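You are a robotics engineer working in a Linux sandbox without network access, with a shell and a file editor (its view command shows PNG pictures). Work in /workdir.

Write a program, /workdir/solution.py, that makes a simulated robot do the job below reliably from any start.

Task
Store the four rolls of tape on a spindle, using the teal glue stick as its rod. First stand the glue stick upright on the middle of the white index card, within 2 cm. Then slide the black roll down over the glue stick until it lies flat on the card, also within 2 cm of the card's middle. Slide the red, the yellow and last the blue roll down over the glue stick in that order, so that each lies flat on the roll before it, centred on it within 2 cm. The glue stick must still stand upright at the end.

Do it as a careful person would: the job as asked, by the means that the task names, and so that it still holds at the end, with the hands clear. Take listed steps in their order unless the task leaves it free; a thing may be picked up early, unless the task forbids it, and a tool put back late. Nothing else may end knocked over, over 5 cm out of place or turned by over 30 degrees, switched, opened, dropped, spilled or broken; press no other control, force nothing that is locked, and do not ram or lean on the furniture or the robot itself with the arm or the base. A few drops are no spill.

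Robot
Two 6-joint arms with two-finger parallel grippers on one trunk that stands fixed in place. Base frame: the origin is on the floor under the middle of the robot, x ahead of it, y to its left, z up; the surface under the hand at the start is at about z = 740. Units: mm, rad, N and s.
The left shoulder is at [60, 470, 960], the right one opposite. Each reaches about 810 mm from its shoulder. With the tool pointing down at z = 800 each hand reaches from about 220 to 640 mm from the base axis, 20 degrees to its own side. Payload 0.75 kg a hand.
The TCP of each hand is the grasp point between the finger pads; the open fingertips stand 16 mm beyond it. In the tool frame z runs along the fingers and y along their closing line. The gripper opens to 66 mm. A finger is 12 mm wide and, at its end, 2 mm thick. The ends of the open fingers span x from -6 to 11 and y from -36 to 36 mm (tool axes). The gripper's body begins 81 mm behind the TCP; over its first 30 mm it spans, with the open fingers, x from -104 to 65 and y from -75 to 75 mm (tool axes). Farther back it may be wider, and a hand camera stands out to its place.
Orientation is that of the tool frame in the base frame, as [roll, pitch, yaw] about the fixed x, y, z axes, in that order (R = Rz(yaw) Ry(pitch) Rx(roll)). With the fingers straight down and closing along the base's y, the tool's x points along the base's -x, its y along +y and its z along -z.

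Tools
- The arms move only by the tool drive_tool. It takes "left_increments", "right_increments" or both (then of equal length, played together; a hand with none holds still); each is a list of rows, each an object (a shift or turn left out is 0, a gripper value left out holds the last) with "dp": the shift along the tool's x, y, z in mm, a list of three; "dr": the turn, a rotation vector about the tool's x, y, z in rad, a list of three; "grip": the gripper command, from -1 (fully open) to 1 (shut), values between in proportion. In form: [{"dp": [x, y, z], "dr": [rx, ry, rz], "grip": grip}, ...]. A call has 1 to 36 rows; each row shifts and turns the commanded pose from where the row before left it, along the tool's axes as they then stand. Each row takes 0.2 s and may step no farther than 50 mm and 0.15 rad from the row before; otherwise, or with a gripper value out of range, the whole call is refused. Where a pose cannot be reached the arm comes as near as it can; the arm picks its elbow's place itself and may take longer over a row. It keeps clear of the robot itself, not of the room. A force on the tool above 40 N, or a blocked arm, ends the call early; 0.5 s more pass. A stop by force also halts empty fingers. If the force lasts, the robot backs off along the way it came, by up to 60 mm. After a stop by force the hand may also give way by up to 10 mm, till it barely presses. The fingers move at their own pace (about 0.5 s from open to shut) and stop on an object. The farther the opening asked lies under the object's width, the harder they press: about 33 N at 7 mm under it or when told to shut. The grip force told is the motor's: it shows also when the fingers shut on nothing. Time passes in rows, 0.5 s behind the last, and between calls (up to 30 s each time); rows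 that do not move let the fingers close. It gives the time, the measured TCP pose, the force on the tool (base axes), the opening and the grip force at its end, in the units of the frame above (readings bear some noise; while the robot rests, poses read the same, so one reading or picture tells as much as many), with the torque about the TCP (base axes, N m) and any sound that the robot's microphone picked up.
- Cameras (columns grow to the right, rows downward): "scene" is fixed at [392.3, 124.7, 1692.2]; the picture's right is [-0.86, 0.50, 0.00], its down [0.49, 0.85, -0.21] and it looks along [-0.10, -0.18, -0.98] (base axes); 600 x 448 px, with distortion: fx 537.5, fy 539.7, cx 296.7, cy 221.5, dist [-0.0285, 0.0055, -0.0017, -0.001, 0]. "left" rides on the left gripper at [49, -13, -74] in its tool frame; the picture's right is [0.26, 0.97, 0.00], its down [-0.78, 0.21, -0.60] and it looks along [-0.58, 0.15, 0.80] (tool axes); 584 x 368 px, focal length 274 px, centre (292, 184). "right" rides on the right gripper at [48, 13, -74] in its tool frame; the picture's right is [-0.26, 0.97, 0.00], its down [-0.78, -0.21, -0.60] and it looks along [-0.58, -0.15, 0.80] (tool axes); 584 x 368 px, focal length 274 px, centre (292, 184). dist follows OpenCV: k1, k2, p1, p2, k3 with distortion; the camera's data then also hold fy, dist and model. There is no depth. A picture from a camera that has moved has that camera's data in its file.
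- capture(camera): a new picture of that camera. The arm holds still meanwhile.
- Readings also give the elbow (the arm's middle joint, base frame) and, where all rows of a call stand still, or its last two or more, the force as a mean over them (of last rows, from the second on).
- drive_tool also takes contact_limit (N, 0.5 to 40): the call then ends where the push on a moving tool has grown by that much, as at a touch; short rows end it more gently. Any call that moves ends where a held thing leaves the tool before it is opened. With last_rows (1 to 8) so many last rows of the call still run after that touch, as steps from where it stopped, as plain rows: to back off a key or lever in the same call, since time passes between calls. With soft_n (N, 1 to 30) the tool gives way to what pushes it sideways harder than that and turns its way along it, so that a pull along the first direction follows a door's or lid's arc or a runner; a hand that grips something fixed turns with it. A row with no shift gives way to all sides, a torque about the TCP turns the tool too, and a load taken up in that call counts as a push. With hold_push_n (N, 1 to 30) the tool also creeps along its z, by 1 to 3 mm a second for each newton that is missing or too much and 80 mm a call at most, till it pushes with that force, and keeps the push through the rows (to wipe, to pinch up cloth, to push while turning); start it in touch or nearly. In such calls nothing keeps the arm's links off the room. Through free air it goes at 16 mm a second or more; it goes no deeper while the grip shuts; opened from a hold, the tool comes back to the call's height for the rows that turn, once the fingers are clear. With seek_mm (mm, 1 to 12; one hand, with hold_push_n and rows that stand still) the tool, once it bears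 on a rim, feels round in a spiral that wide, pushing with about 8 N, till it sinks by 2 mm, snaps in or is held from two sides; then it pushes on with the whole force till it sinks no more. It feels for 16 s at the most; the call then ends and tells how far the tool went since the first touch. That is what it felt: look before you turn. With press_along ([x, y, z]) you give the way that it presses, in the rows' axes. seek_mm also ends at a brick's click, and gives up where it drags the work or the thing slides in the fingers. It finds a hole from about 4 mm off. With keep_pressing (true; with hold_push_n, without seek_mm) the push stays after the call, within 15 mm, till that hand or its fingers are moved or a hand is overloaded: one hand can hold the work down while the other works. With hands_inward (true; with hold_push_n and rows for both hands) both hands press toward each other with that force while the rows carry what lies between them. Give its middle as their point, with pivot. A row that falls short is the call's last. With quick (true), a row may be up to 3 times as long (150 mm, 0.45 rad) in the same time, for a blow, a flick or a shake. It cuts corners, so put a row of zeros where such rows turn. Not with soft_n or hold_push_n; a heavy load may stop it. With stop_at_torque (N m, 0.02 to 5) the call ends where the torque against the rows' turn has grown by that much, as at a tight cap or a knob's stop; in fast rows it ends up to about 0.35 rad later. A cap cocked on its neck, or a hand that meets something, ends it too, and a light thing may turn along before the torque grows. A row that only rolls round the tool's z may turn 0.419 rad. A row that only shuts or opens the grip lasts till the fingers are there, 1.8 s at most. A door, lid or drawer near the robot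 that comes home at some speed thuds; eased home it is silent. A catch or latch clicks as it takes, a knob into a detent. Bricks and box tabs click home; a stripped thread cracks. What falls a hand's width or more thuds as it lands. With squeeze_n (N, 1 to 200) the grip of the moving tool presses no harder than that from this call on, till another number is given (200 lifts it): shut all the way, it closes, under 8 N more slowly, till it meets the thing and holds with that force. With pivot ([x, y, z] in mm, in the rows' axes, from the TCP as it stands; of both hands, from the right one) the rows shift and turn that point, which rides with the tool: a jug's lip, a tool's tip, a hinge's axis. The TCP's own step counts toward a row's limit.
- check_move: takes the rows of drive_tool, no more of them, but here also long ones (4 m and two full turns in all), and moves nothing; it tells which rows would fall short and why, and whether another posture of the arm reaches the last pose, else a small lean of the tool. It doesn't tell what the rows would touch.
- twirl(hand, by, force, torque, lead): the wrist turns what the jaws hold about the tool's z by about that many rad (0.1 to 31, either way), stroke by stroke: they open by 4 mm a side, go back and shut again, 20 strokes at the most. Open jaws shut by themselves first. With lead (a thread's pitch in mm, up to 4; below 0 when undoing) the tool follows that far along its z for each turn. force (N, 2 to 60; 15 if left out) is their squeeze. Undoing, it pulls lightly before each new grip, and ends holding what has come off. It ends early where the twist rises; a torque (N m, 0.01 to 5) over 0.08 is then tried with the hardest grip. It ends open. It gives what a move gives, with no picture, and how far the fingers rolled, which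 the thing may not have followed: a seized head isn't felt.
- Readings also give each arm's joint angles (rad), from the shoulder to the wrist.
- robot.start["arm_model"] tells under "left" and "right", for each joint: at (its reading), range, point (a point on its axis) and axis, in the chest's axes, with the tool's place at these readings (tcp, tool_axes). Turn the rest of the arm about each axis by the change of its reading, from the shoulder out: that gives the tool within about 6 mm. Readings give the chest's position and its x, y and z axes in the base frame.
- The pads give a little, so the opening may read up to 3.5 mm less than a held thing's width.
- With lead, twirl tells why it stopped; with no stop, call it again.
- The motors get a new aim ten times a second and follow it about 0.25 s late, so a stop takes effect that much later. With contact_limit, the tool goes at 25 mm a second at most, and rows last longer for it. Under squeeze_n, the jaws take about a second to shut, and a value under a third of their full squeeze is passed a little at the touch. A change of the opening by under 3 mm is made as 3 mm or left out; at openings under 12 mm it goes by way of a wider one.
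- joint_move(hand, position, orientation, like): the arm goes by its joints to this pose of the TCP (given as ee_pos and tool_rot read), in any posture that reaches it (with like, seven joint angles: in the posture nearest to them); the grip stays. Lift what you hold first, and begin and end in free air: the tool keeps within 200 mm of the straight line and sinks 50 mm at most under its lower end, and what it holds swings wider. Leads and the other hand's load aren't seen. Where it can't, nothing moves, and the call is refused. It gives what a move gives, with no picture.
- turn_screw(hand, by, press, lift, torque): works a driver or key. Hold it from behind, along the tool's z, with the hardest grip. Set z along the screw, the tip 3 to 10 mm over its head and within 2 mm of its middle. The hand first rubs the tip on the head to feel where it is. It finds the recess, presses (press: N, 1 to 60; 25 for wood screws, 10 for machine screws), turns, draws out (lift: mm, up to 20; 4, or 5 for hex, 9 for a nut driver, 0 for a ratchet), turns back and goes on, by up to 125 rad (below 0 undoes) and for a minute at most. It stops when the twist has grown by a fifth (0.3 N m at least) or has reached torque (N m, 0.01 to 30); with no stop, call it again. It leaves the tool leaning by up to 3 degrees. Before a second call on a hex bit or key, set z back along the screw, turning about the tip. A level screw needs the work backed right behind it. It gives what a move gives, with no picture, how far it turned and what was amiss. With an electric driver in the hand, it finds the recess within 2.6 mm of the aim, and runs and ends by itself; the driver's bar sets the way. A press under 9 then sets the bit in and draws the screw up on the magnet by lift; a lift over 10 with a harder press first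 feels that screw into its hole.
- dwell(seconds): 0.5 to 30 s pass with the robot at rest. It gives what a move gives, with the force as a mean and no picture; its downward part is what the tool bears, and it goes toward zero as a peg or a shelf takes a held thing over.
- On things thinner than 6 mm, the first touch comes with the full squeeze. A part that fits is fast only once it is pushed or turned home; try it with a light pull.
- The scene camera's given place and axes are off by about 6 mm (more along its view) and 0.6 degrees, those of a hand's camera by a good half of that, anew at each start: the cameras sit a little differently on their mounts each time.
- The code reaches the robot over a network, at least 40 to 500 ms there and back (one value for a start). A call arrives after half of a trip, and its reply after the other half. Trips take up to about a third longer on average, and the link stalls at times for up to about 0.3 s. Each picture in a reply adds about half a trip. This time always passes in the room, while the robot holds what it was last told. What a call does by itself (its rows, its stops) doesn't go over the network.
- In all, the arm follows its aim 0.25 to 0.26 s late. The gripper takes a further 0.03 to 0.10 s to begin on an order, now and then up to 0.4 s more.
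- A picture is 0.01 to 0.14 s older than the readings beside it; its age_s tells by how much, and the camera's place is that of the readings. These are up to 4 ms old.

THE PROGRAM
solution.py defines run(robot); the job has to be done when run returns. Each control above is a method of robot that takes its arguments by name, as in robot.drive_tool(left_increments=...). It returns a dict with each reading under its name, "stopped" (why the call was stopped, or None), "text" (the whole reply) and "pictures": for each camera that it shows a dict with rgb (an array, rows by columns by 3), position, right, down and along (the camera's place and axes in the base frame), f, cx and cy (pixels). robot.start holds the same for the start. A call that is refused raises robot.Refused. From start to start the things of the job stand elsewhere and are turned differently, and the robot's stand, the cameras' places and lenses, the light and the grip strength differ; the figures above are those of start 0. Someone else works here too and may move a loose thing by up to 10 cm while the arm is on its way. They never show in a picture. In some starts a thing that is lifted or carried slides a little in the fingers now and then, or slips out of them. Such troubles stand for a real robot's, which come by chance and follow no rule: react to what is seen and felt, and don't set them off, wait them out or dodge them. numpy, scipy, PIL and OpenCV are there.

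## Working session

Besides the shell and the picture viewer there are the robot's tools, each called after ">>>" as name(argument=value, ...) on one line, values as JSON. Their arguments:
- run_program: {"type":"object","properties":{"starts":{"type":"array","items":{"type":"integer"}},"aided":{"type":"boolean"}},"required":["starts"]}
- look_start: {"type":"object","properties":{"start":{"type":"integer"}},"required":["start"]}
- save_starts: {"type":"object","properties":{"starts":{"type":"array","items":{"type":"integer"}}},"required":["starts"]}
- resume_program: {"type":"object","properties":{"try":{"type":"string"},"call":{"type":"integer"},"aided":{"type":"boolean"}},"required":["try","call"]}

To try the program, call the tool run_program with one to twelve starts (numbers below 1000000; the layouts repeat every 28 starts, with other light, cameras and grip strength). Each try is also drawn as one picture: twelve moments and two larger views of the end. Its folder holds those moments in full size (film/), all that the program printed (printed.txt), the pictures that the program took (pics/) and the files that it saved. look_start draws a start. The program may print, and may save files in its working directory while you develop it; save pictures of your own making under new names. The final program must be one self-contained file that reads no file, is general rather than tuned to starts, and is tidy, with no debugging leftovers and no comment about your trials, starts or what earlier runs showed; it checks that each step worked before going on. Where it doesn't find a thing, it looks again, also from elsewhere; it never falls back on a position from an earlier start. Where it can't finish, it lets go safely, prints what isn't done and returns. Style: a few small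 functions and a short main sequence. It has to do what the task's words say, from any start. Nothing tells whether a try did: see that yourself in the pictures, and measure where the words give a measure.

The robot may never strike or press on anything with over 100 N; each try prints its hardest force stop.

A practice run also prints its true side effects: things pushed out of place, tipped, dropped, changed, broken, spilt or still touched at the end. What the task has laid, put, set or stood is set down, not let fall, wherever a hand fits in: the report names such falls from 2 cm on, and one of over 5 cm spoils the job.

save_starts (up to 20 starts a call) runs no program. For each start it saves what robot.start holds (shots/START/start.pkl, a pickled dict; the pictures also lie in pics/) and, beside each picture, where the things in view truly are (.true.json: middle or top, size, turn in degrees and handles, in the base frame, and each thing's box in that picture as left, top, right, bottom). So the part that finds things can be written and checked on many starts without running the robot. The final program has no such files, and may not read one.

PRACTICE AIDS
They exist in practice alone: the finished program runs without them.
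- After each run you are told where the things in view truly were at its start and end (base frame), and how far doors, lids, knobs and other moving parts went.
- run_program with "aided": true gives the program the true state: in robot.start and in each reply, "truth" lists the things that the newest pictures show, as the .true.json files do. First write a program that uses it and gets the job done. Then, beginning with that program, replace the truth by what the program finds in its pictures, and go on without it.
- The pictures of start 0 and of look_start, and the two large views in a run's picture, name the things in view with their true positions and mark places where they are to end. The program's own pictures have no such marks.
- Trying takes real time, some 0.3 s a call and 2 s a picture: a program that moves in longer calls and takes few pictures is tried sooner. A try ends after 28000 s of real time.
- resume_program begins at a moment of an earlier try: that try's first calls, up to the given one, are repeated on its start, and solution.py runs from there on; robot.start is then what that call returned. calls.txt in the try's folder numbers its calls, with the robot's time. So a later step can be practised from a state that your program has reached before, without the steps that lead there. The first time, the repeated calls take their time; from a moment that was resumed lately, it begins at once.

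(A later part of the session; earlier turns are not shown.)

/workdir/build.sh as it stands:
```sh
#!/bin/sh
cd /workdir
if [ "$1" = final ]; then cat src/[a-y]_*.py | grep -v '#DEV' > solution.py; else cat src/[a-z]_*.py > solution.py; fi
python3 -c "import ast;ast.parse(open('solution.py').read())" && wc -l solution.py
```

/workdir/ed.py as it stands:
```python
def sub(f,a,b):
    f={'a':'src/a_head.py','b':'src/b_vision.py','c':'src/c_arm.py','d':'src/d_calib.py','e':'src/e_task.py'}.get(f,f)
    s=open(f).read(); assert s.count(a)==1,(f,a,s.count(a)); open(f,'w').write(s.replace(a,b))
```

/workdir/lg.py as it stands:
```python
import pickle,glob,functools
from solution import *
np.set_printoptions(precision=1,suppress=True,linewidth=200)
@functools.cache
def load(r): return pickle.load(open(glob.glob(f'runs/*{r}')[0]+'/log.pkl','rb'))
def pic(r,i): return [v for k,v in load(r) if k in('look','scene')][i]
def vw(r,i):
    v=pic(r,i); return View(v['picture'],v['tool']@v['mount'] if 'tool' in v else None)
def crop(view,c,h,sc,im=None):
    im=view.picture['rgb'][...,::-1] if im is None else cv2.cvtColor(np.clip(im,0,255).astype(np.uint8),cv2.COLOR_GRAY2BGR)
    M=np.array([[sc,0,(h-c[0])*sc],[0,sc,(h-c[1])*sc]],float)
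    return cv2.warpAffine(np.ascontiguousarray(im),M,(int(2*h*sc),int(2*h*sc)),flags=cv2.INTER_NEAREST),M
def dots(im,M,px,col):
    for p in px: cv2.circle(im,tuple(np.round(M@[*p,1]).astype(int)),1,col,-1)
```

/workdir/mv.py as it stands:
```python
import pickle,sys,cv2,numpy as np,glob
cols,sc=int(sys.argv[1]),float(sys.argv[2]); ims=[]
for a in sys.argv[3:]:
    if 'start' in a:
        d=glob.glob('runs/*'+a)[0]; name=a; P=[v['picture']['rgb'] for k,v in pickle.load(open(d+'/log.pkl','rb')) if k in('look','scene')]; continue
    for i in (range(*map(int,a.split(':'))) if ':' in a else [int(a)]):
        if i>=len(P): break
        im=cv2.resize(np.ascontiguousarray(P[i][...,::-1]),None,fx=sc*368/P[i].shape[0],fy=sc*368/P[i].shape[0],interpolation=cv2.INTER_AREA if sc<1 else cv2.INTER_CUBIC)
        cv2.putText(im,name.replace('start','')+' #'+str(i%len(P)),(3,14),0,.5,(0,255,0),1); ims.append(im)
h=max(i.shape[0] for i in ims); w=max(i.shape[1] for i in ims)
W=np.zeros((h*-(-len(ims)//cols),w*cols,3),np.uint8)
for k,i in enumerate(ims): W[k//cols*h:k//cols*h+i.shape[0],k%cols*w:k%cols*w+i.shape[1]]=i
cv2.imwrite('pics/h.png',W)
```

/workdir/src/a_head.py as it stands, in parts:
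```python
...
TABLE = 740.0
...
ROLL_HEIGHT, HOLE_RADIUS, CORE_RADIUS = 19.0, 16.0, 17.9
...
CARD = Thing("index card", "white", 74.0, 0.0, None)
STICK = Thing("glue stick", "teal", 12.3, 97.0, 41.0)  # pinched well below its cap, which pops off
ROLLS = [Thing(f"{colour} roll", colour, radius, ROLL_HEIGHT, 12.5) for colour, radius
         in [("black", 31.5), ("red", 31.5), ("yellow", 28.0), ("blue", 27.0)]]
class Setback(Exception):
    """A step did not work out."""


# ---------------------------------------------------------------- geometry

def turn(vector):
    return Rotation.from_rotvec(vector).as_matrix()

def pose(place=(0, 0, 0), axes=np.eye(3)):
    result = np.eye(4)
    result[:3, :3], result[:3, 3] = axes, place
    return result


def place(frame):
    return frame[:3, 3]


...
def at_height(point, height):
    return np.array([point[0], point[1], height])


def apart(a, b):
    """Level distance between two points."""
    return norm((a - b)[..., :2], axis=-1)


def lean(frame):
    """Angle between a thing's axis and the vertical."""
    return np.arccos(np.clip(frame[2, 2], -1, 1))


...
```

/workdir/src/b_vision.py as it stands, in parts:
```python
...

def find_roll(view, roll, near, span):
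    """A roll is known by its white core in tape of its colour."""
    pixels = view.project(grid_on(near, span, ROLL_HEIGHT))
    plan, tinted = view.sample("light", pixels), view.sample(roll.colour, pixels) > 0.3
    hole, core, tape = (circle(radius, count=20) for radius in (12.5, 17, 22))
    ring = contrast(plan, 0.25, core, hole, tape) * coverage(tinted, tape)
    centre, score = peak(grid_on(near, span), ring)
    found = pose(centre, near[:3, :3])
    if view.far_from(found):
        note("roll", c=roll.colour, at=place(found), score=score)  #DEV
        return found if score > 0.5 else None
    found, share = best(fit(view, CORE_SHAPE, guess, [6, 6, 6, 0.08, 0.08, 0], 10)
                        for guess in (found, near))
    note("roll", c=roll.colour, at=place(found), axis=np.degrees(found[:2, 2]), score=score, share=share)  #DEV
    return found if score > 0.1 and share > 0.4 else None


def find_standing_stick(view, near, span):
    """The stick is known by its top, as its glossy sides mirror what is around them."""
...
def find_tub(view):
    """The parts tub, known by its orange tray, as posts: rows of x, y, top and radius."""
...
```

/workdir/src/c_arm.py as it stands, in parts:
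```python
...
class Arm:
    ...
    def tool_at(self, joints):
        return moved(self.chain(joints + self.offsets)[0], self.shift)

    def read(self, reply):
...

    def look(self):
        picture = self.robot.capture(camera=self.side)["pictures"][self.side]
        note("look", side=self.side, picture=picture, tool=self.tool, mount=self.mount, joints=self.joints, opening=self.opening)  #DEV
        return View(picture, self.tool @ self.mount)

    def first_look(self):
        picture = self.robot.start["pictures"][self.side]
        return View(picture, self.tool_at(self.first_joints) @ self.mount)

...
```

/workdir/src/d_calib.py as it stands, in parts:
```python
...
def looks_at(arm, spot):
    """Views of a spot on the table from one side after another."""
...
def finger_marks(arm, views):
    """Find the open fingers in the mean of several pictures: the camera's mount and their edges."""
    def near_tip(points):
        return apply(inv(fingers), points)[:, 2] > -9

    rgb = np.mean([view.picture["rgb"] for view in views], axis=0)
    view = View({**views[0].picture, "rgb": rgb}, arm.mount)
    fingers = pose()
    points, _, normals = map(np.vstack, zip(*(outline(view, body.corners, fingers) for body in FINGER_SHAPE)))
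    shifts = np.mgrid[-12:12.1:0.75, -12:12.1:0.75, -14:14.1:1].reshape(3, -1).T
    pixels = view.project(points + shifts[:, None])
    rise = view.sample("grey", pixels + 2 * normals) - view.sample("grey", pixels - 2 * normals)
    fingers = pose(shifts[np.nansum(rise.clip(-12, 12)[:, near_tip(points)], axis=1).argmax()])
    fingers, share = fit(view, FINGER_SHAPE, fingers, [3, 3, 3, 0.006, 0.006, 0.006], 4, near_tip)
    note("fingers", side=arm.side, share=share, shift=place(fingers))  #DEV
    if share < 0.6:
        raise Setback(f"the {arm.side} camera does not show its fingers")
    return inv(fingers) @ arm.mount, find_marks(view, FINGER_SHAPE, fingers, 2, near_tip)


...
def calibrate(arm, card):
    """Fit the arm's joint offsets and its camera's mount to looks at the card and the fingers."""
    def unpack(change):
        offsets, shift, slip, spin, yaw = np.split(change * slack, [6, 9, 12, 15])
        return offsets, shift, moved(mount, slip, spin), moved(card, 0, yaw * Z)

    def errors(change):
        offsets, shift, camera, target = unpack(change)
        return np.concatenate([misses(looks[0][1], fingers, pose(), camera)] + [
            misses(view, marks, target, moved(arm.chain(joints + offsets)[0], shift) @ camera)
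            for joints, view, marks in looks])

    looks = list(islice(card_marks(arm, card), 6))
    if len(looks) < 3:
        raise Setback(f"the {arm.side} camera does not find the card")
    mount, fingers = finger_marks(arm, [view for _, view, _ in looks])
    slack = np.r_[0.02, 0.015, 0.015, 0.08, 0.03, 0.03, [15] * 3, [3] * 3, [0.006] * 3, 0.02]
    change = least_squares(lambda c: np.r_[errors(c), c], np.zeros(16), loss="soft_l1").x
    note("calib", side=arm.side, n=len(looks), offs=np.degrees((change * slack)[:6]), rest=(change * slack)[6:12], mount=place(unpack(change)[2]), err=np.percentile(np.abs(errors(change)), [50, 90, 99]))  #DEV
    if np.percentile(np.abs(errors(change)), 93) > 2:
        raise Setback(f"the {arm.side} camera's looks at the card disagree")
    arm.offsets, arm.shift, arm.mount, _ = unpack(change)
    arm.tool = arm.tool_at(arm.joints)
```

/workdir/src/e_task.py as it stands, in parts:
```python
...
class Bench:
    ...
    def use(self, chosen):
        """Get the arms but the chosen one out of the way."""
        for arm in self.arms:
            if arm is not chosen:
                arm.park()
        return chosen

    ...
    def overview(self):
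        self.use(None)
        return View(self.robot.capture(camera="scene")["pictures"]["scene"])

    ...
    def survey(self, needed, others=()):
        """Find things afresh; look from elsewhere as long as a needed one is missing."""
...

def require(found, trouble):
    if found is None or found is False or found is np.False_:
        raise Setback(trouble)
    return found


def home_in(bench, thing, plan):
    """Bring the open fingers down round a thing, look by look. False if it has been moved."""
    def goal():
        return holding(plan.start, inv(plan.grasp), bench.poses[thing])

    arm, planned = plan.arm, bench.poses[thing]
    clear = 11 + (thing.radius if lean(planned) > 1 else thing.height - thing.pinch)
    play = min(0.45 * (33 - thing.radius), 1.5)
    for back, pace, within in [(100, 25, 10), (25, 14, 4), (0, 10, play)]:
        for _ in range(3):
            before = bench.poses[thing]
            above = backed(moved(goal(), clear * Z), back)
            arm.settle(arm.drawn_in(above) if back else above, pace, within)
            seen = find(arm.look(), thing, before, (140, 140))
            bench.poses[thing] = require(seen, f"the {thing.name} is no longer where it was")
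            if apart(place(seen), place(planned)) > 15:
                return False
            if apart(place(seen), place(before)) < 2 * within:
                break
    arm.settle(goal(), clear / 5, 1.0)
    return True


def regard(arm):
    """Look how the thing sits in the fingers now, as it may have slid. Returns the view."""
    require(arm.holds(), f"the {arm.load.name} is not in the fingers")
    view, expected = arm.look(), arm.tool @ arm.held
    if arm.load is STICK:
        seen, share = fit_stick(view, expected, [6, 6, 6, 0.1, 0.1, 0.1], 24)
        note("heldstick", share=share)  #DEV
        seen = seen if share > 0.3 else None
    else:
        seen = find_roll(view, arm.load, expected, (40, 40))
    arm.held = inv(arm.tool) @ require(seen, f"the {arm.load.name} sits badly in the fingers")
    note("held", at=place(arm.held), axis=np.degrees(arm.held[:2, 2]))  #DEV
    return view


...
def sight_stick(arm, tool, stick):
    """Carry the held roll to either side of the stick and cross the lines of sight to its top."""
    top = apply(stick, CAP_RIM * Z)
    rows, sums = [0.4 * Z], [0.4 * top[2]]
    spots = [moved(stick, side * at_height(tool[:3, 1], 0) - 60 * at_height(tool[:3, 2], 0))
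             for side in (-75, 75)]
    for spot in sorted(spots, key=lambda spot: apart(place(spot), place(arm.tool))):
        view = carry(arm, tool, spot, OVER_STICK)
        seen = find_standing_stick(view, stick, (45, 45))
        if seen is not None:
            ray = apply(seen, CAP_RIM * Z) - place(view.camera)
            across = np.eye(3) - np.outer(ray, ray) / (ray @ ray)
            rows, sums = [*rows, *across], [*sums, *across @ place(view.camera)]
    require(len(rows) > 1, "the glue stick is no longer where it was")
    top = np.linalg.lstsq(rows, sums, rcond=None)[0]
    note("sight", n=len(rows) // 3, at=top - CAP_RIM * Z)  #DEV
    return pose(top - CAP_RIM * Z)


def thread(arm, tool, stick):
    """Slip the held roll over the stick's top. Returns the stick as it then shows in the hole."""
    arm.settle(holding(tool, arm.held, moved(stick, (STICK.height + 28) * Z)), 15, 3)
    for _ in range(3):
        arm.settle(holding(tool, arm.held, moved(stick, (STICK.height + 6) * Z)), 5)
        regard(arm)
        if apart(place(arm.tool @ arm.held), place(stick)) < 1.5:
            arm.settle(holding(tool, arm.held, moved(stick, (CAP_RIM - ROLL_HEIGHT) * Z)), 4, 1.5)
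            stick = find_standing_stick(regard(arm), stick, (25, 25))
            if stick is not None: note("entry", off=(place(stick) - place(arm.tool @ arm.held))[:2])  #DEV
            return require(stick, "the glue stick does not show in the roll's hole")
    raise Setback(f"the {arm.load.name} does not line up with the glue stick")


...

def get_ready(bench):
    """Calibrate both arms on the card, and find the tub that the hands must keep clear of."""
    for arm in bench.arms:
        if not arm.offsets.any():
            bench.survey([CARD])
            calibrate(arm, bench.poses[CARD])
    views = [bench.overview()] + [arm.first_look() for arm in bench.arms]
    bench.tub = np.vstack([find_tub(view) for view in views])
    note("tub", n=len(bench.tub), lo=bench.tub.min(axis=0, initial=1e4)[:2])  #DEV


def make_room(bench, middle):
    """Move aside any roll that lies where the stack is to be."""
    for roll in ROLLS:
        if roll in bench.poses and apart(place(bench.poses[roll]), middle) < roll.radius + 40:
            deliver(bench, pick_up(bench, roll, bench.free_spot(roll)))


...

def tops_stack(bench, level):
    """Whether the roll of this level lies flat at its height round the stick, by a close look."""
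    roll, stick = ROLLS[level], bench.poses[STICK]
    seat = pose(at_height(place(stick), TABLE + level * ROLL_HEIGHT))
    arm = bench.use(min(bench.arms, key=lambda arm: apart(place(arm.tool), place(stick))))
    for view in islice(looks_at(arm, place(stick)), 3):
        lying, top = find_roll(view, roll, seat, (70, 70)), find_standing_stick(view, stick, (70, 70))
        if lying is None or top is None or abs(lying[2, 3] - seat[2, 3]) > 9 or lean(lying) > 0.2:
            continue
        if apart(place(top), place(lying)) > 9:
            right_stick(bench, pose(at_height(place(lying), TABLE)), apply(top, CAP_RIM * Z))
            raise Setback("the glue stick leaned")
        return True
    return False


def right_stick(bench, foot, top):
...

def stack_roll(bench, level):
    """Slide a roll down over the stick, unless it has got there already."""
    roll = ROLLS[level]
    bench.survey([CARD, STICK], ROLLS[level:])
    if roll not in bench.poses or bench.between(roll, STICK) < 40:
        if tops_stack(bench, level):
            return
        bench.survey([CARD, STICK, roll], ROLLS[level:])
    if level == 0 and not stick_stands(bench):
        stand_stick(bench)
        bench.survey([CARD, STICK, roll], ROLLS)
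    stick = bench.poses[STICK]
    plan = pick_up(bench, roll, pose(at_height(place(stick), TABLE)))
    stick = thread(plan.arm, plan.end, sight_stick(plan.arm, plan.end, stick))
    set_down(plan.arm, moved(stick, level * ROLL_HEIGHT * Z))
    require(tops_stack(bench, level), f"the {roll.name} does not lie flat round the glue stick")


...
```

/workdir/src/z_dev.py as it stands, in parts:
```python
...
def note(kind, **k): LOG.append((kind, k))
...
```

```bash
cd /workdir && python3 - <<'E'
from ed import sub
sub('b','''def find_roll(view, roll, near, span):
    """A roll is known by its white core in tape of its colour."""''','''def find_roll(view, roll, near, span, least=0.55):
    """A roll is known by its white core in tape of its colour; the least share of it must show."""''')
sub('b',"return found if score > 0.5 else None","return found if score > least else None")
sub('b',"return found if score > 0.1 and share > 0.4 else None","return found if score > least and share > 0.45 else None")
sub('e',"find_roll(view, arm.load, expected, (40, 40))","find_roll(view, arm.load, expected, (40, 40), least=0.05)")
s=open('src/e_task.py').read()
a=s.index('def tops_stack('); b=s.index('def stack_roll(')
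s=s[:a]+'''def tops_stack(bench, level):
    """Whether a close look shows this level's roll flat at its height round the upright stick."""
    stick = bench.poses[STICK]
    seat = pose(at_height(place(stick), TABLE + level * ROLL_HEIGHT))
    arm = bench.use(min(bench.arms, key=lambda arm: apart(place(arm.tool), place(stick))))
    for view in islice(looks_at(arm, place(stick)), 3):
        roll = find_roll(view, ROLLS[level], seat, (40, 40), least=0.08)
        top = find_standing_stick(view, stick, (40, 40))
        if roll is None or top is None or apart(place(top), place(roll)) > 9:
            continue
        if abs(roll[2, 3] - seat[2, 3]) < 9 and lean(roll) < 0.2:
            return True
    return False


'''+s[b:]
a=s.index('def get_ready('); b=s.index('def make_room(')
s=s[:a]+'''def get_ready(bench):
    """Calibrate both arms on the card, and find the tub that the hands must keep clear of."""
    bench.survey([CARD])
    for arm in bench.arms:
        card = bench.poses[CARD]
        calibration = calibrate(bench.use(arm), card)
        bench.survey([CARD])
        require(apart(place(card), place(bench.poses[CARD])) < 5, "the card was moved meanwhile")
        arm.adopt(*calibration)
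    views = [bench.overview()] + [arm.first_look() for arm in bench.arms]
    bench.tub = np.vstack([find_tub(view) for view in views])
    note("tub", n=len(bench.tub), lo=bench.tub.min(axis=0, initial=1e4)[:2])  #DEV


'''+s[b:]
a=s.index('def require('); b=s.index('def home_in(')
s=s[:a]+s[b:]
open('src/e_task.py','w').write(s)
sub('a','''    """A step did not work out."""
''','''    """A step did not work out."""


def require(condition, trouble):
    if not condition:
        raise Setback(trouble)
''')
sub('e','''            bench.poses[thing] = require(seen, f"the {thing.name} is no longer where it was")
''','''            require(seen is not None, f"the {thing.name} is no longer where it was")
            bench.poses[thing] = seen
''')
sub('e','''    arm.held = inv(arm.tool) @ require(seen, f"the {arm.load.name} sits badly in the fingers")
''','''    require(seen is not None, f"the {arm.load.name} sits badly in the fingers")
    arm.held = inv(arm.tool) @ seen
''')
sub('e','''            return require(stick, "the glue stick does not show in the roll's hole")
''','''            require(stick is not None, "the glue stick does not show in the roll's hole")
            return stick
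''')
sub('e','''    require(len(rows) > 1, "the glue stick is no longer where it was")
    top = np.linalg.lstsq(rows, sums, rcond=None)[0]
''','''    top = np.linalg.lstsq(rows, sums, rcond=None)[0]
    require(len(rows) > 1 and apart(top, place(stick)) < 12, "the glue stick has been moved")
''')
sub('d','''    arm.offsets, arm.shift, arm.mount, _ = unpack(change)
    arm.tool = arm.tool_at(arm.joints)
''','''    return unpack(change)[:3]
''')
sub('d','''    if np.percentile(np.abs(errors(change)), 93) > 2:
        raise Setback(f"the {arm.side} camera's looks at the card disagree")
''','''    require(np.percentile(np.abs(errors(change)), 93) < 2, "the looks at the card disagree")
''')
sub('d','''    if len(looks) < 3:
        raise Setback(f"the {arm.side} camera does not find the card")
''','''    require(len(looks) >= 3, f"the {arm.side} camera does not find the card")
''')
sub('d','''    if share < 0.6:
        raise Setback(f"the {arm.side} camera does not show its fingers")
''','''    require(share > 0.6, f"the {arm.side} camera does not show its fingers")
''')
sub('c','''    def look(self):''','''    def adopt(self, offsets, shift, mount):
        self.offsets, self.shift, self.mount = offsets, shift, mount
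        self.tool = self.tool_at(self.joints)

    def look(self):''')
E
./build.sh; python3 - <<'E'
from lg import *
# margins of the calibration and sighting checks over all logged runs
F=[];C=[];S=[];Z_=[]
for d in sorted(glob.glob('runs/0*')):
    if d<'runs/009': continue
    try: L=pickle.load(open(d+'/log.pkl','rb'))
    except Exception: continue
    ph=None
    for k,v in L:
        if k=='fingers': F.append((round(float(v['share']),2),d[5:],v['side']))
        if k=='calib': C.append((round(float(v['err'][2]),1),round(float(v['err'][1]),1),v['n'],d[5:],v['side']))
        if k=='scene': ph='s'
        if k=='plan': ph='p'
        if k=='stick' and ph=='s': st=v['at']
        if k=='sight': S.append((round(float(apart(st,v['at'])),1),d[5:])); Z_.append(v['at'][2]-740)
print(sorted(F)[:6]); print(sorted(C)[-8:]); print(sorted(C,key=lambda c:c[2])[:4]); print(sorted(S)[-6:]); print(np.percentile(Z_,[0,10,50,90,100]))
E
```

```text
1059 solution.py
[(0.95, '014_start31', 'left'), (0.95, '016_start31', 'left'), (0.96, '012_start33', 'left'), (0.96, '014_start36', 'left'), (0.97, '009_start6', 'left'), (0.97, '017_start32', 'right')]
[(0.8, 0.5, 6, '013_start33', 'left'), (0.8, 0.5, 6, '016_start17', 'right'), (0.9, 0.6, 6, '010_start8', 'left'), (1.0, 0.6, 6, '016_start35', 'left'), (1.0, 0.6, 6, '017_start29', 'left'), (1.4, 0.6, 6, '015_start14', 'right'), (10.2, 0.4, 5, '010_start10', 'left'), (10.6, 0.4, 5, '016_start38', 'left')]
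[(0.7, 0.4, 5, '009_start6', 'right'), (10.2, 0.4, 5, '010_start10', 'left'), (0.7, 0.3, 5, '013_start31', 'left'), (0.6, 0.4, 5, '014_start31', 'left')]
[(2.4, '015_start13'), (2.6, '017_start30'), (3.0, '010_start8'), (3.3, '015_start17'), (3.6, '015_start16'), (3.6, '017_start30')]
[-1.6 -1.1 -0.3  0.3  1.1]
```

```bash
cd /workdir && python3 mv.py 4 0.65 016_start38 7:15
```

```text
(no output)
```

View /workdir/pics/h.png

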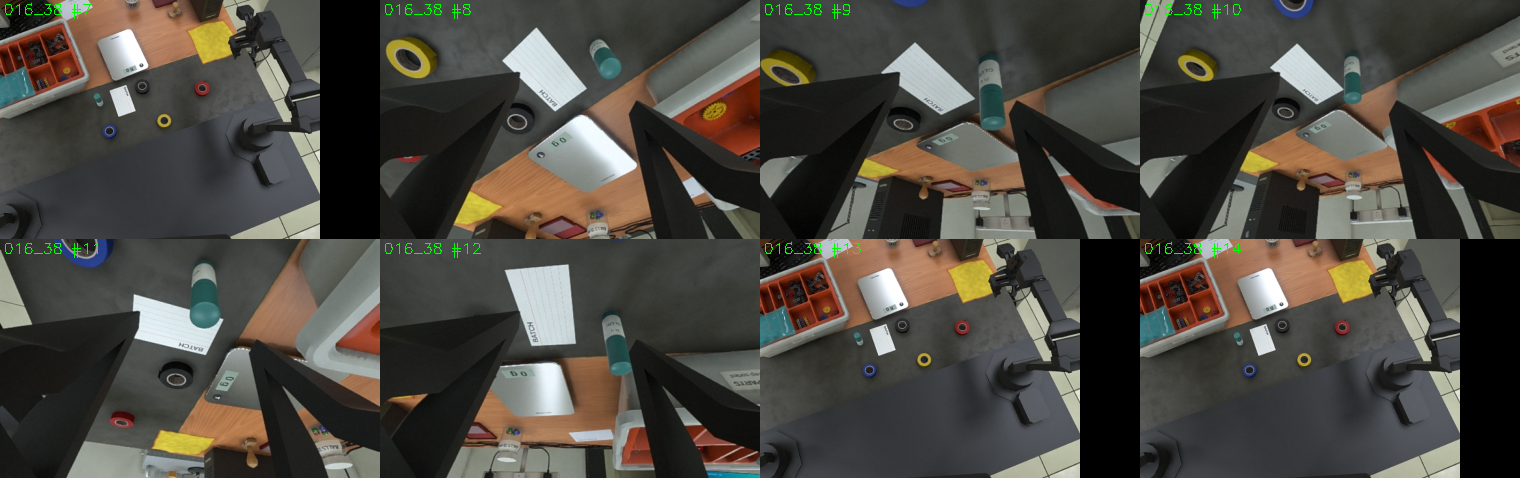

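```bash
cd /workdir && python3 - <<'E'
from ed import sub
sub('d','''    change = least_squares(lambda c: np.r_[errors(c), c], np.zeros(16), loss="soft_l1").x
''','''    change = np.zeros(len(slack))
    for loss in ("soft_l1", "cauchy"):
        change = least_squares(lambda c: np.r_[errors(c), c], change, loss=loss).x
''')
sub('d',"93) < 2,","75) < 1.2,")
E
./build.sh
```

```text
1061 solution.py
```

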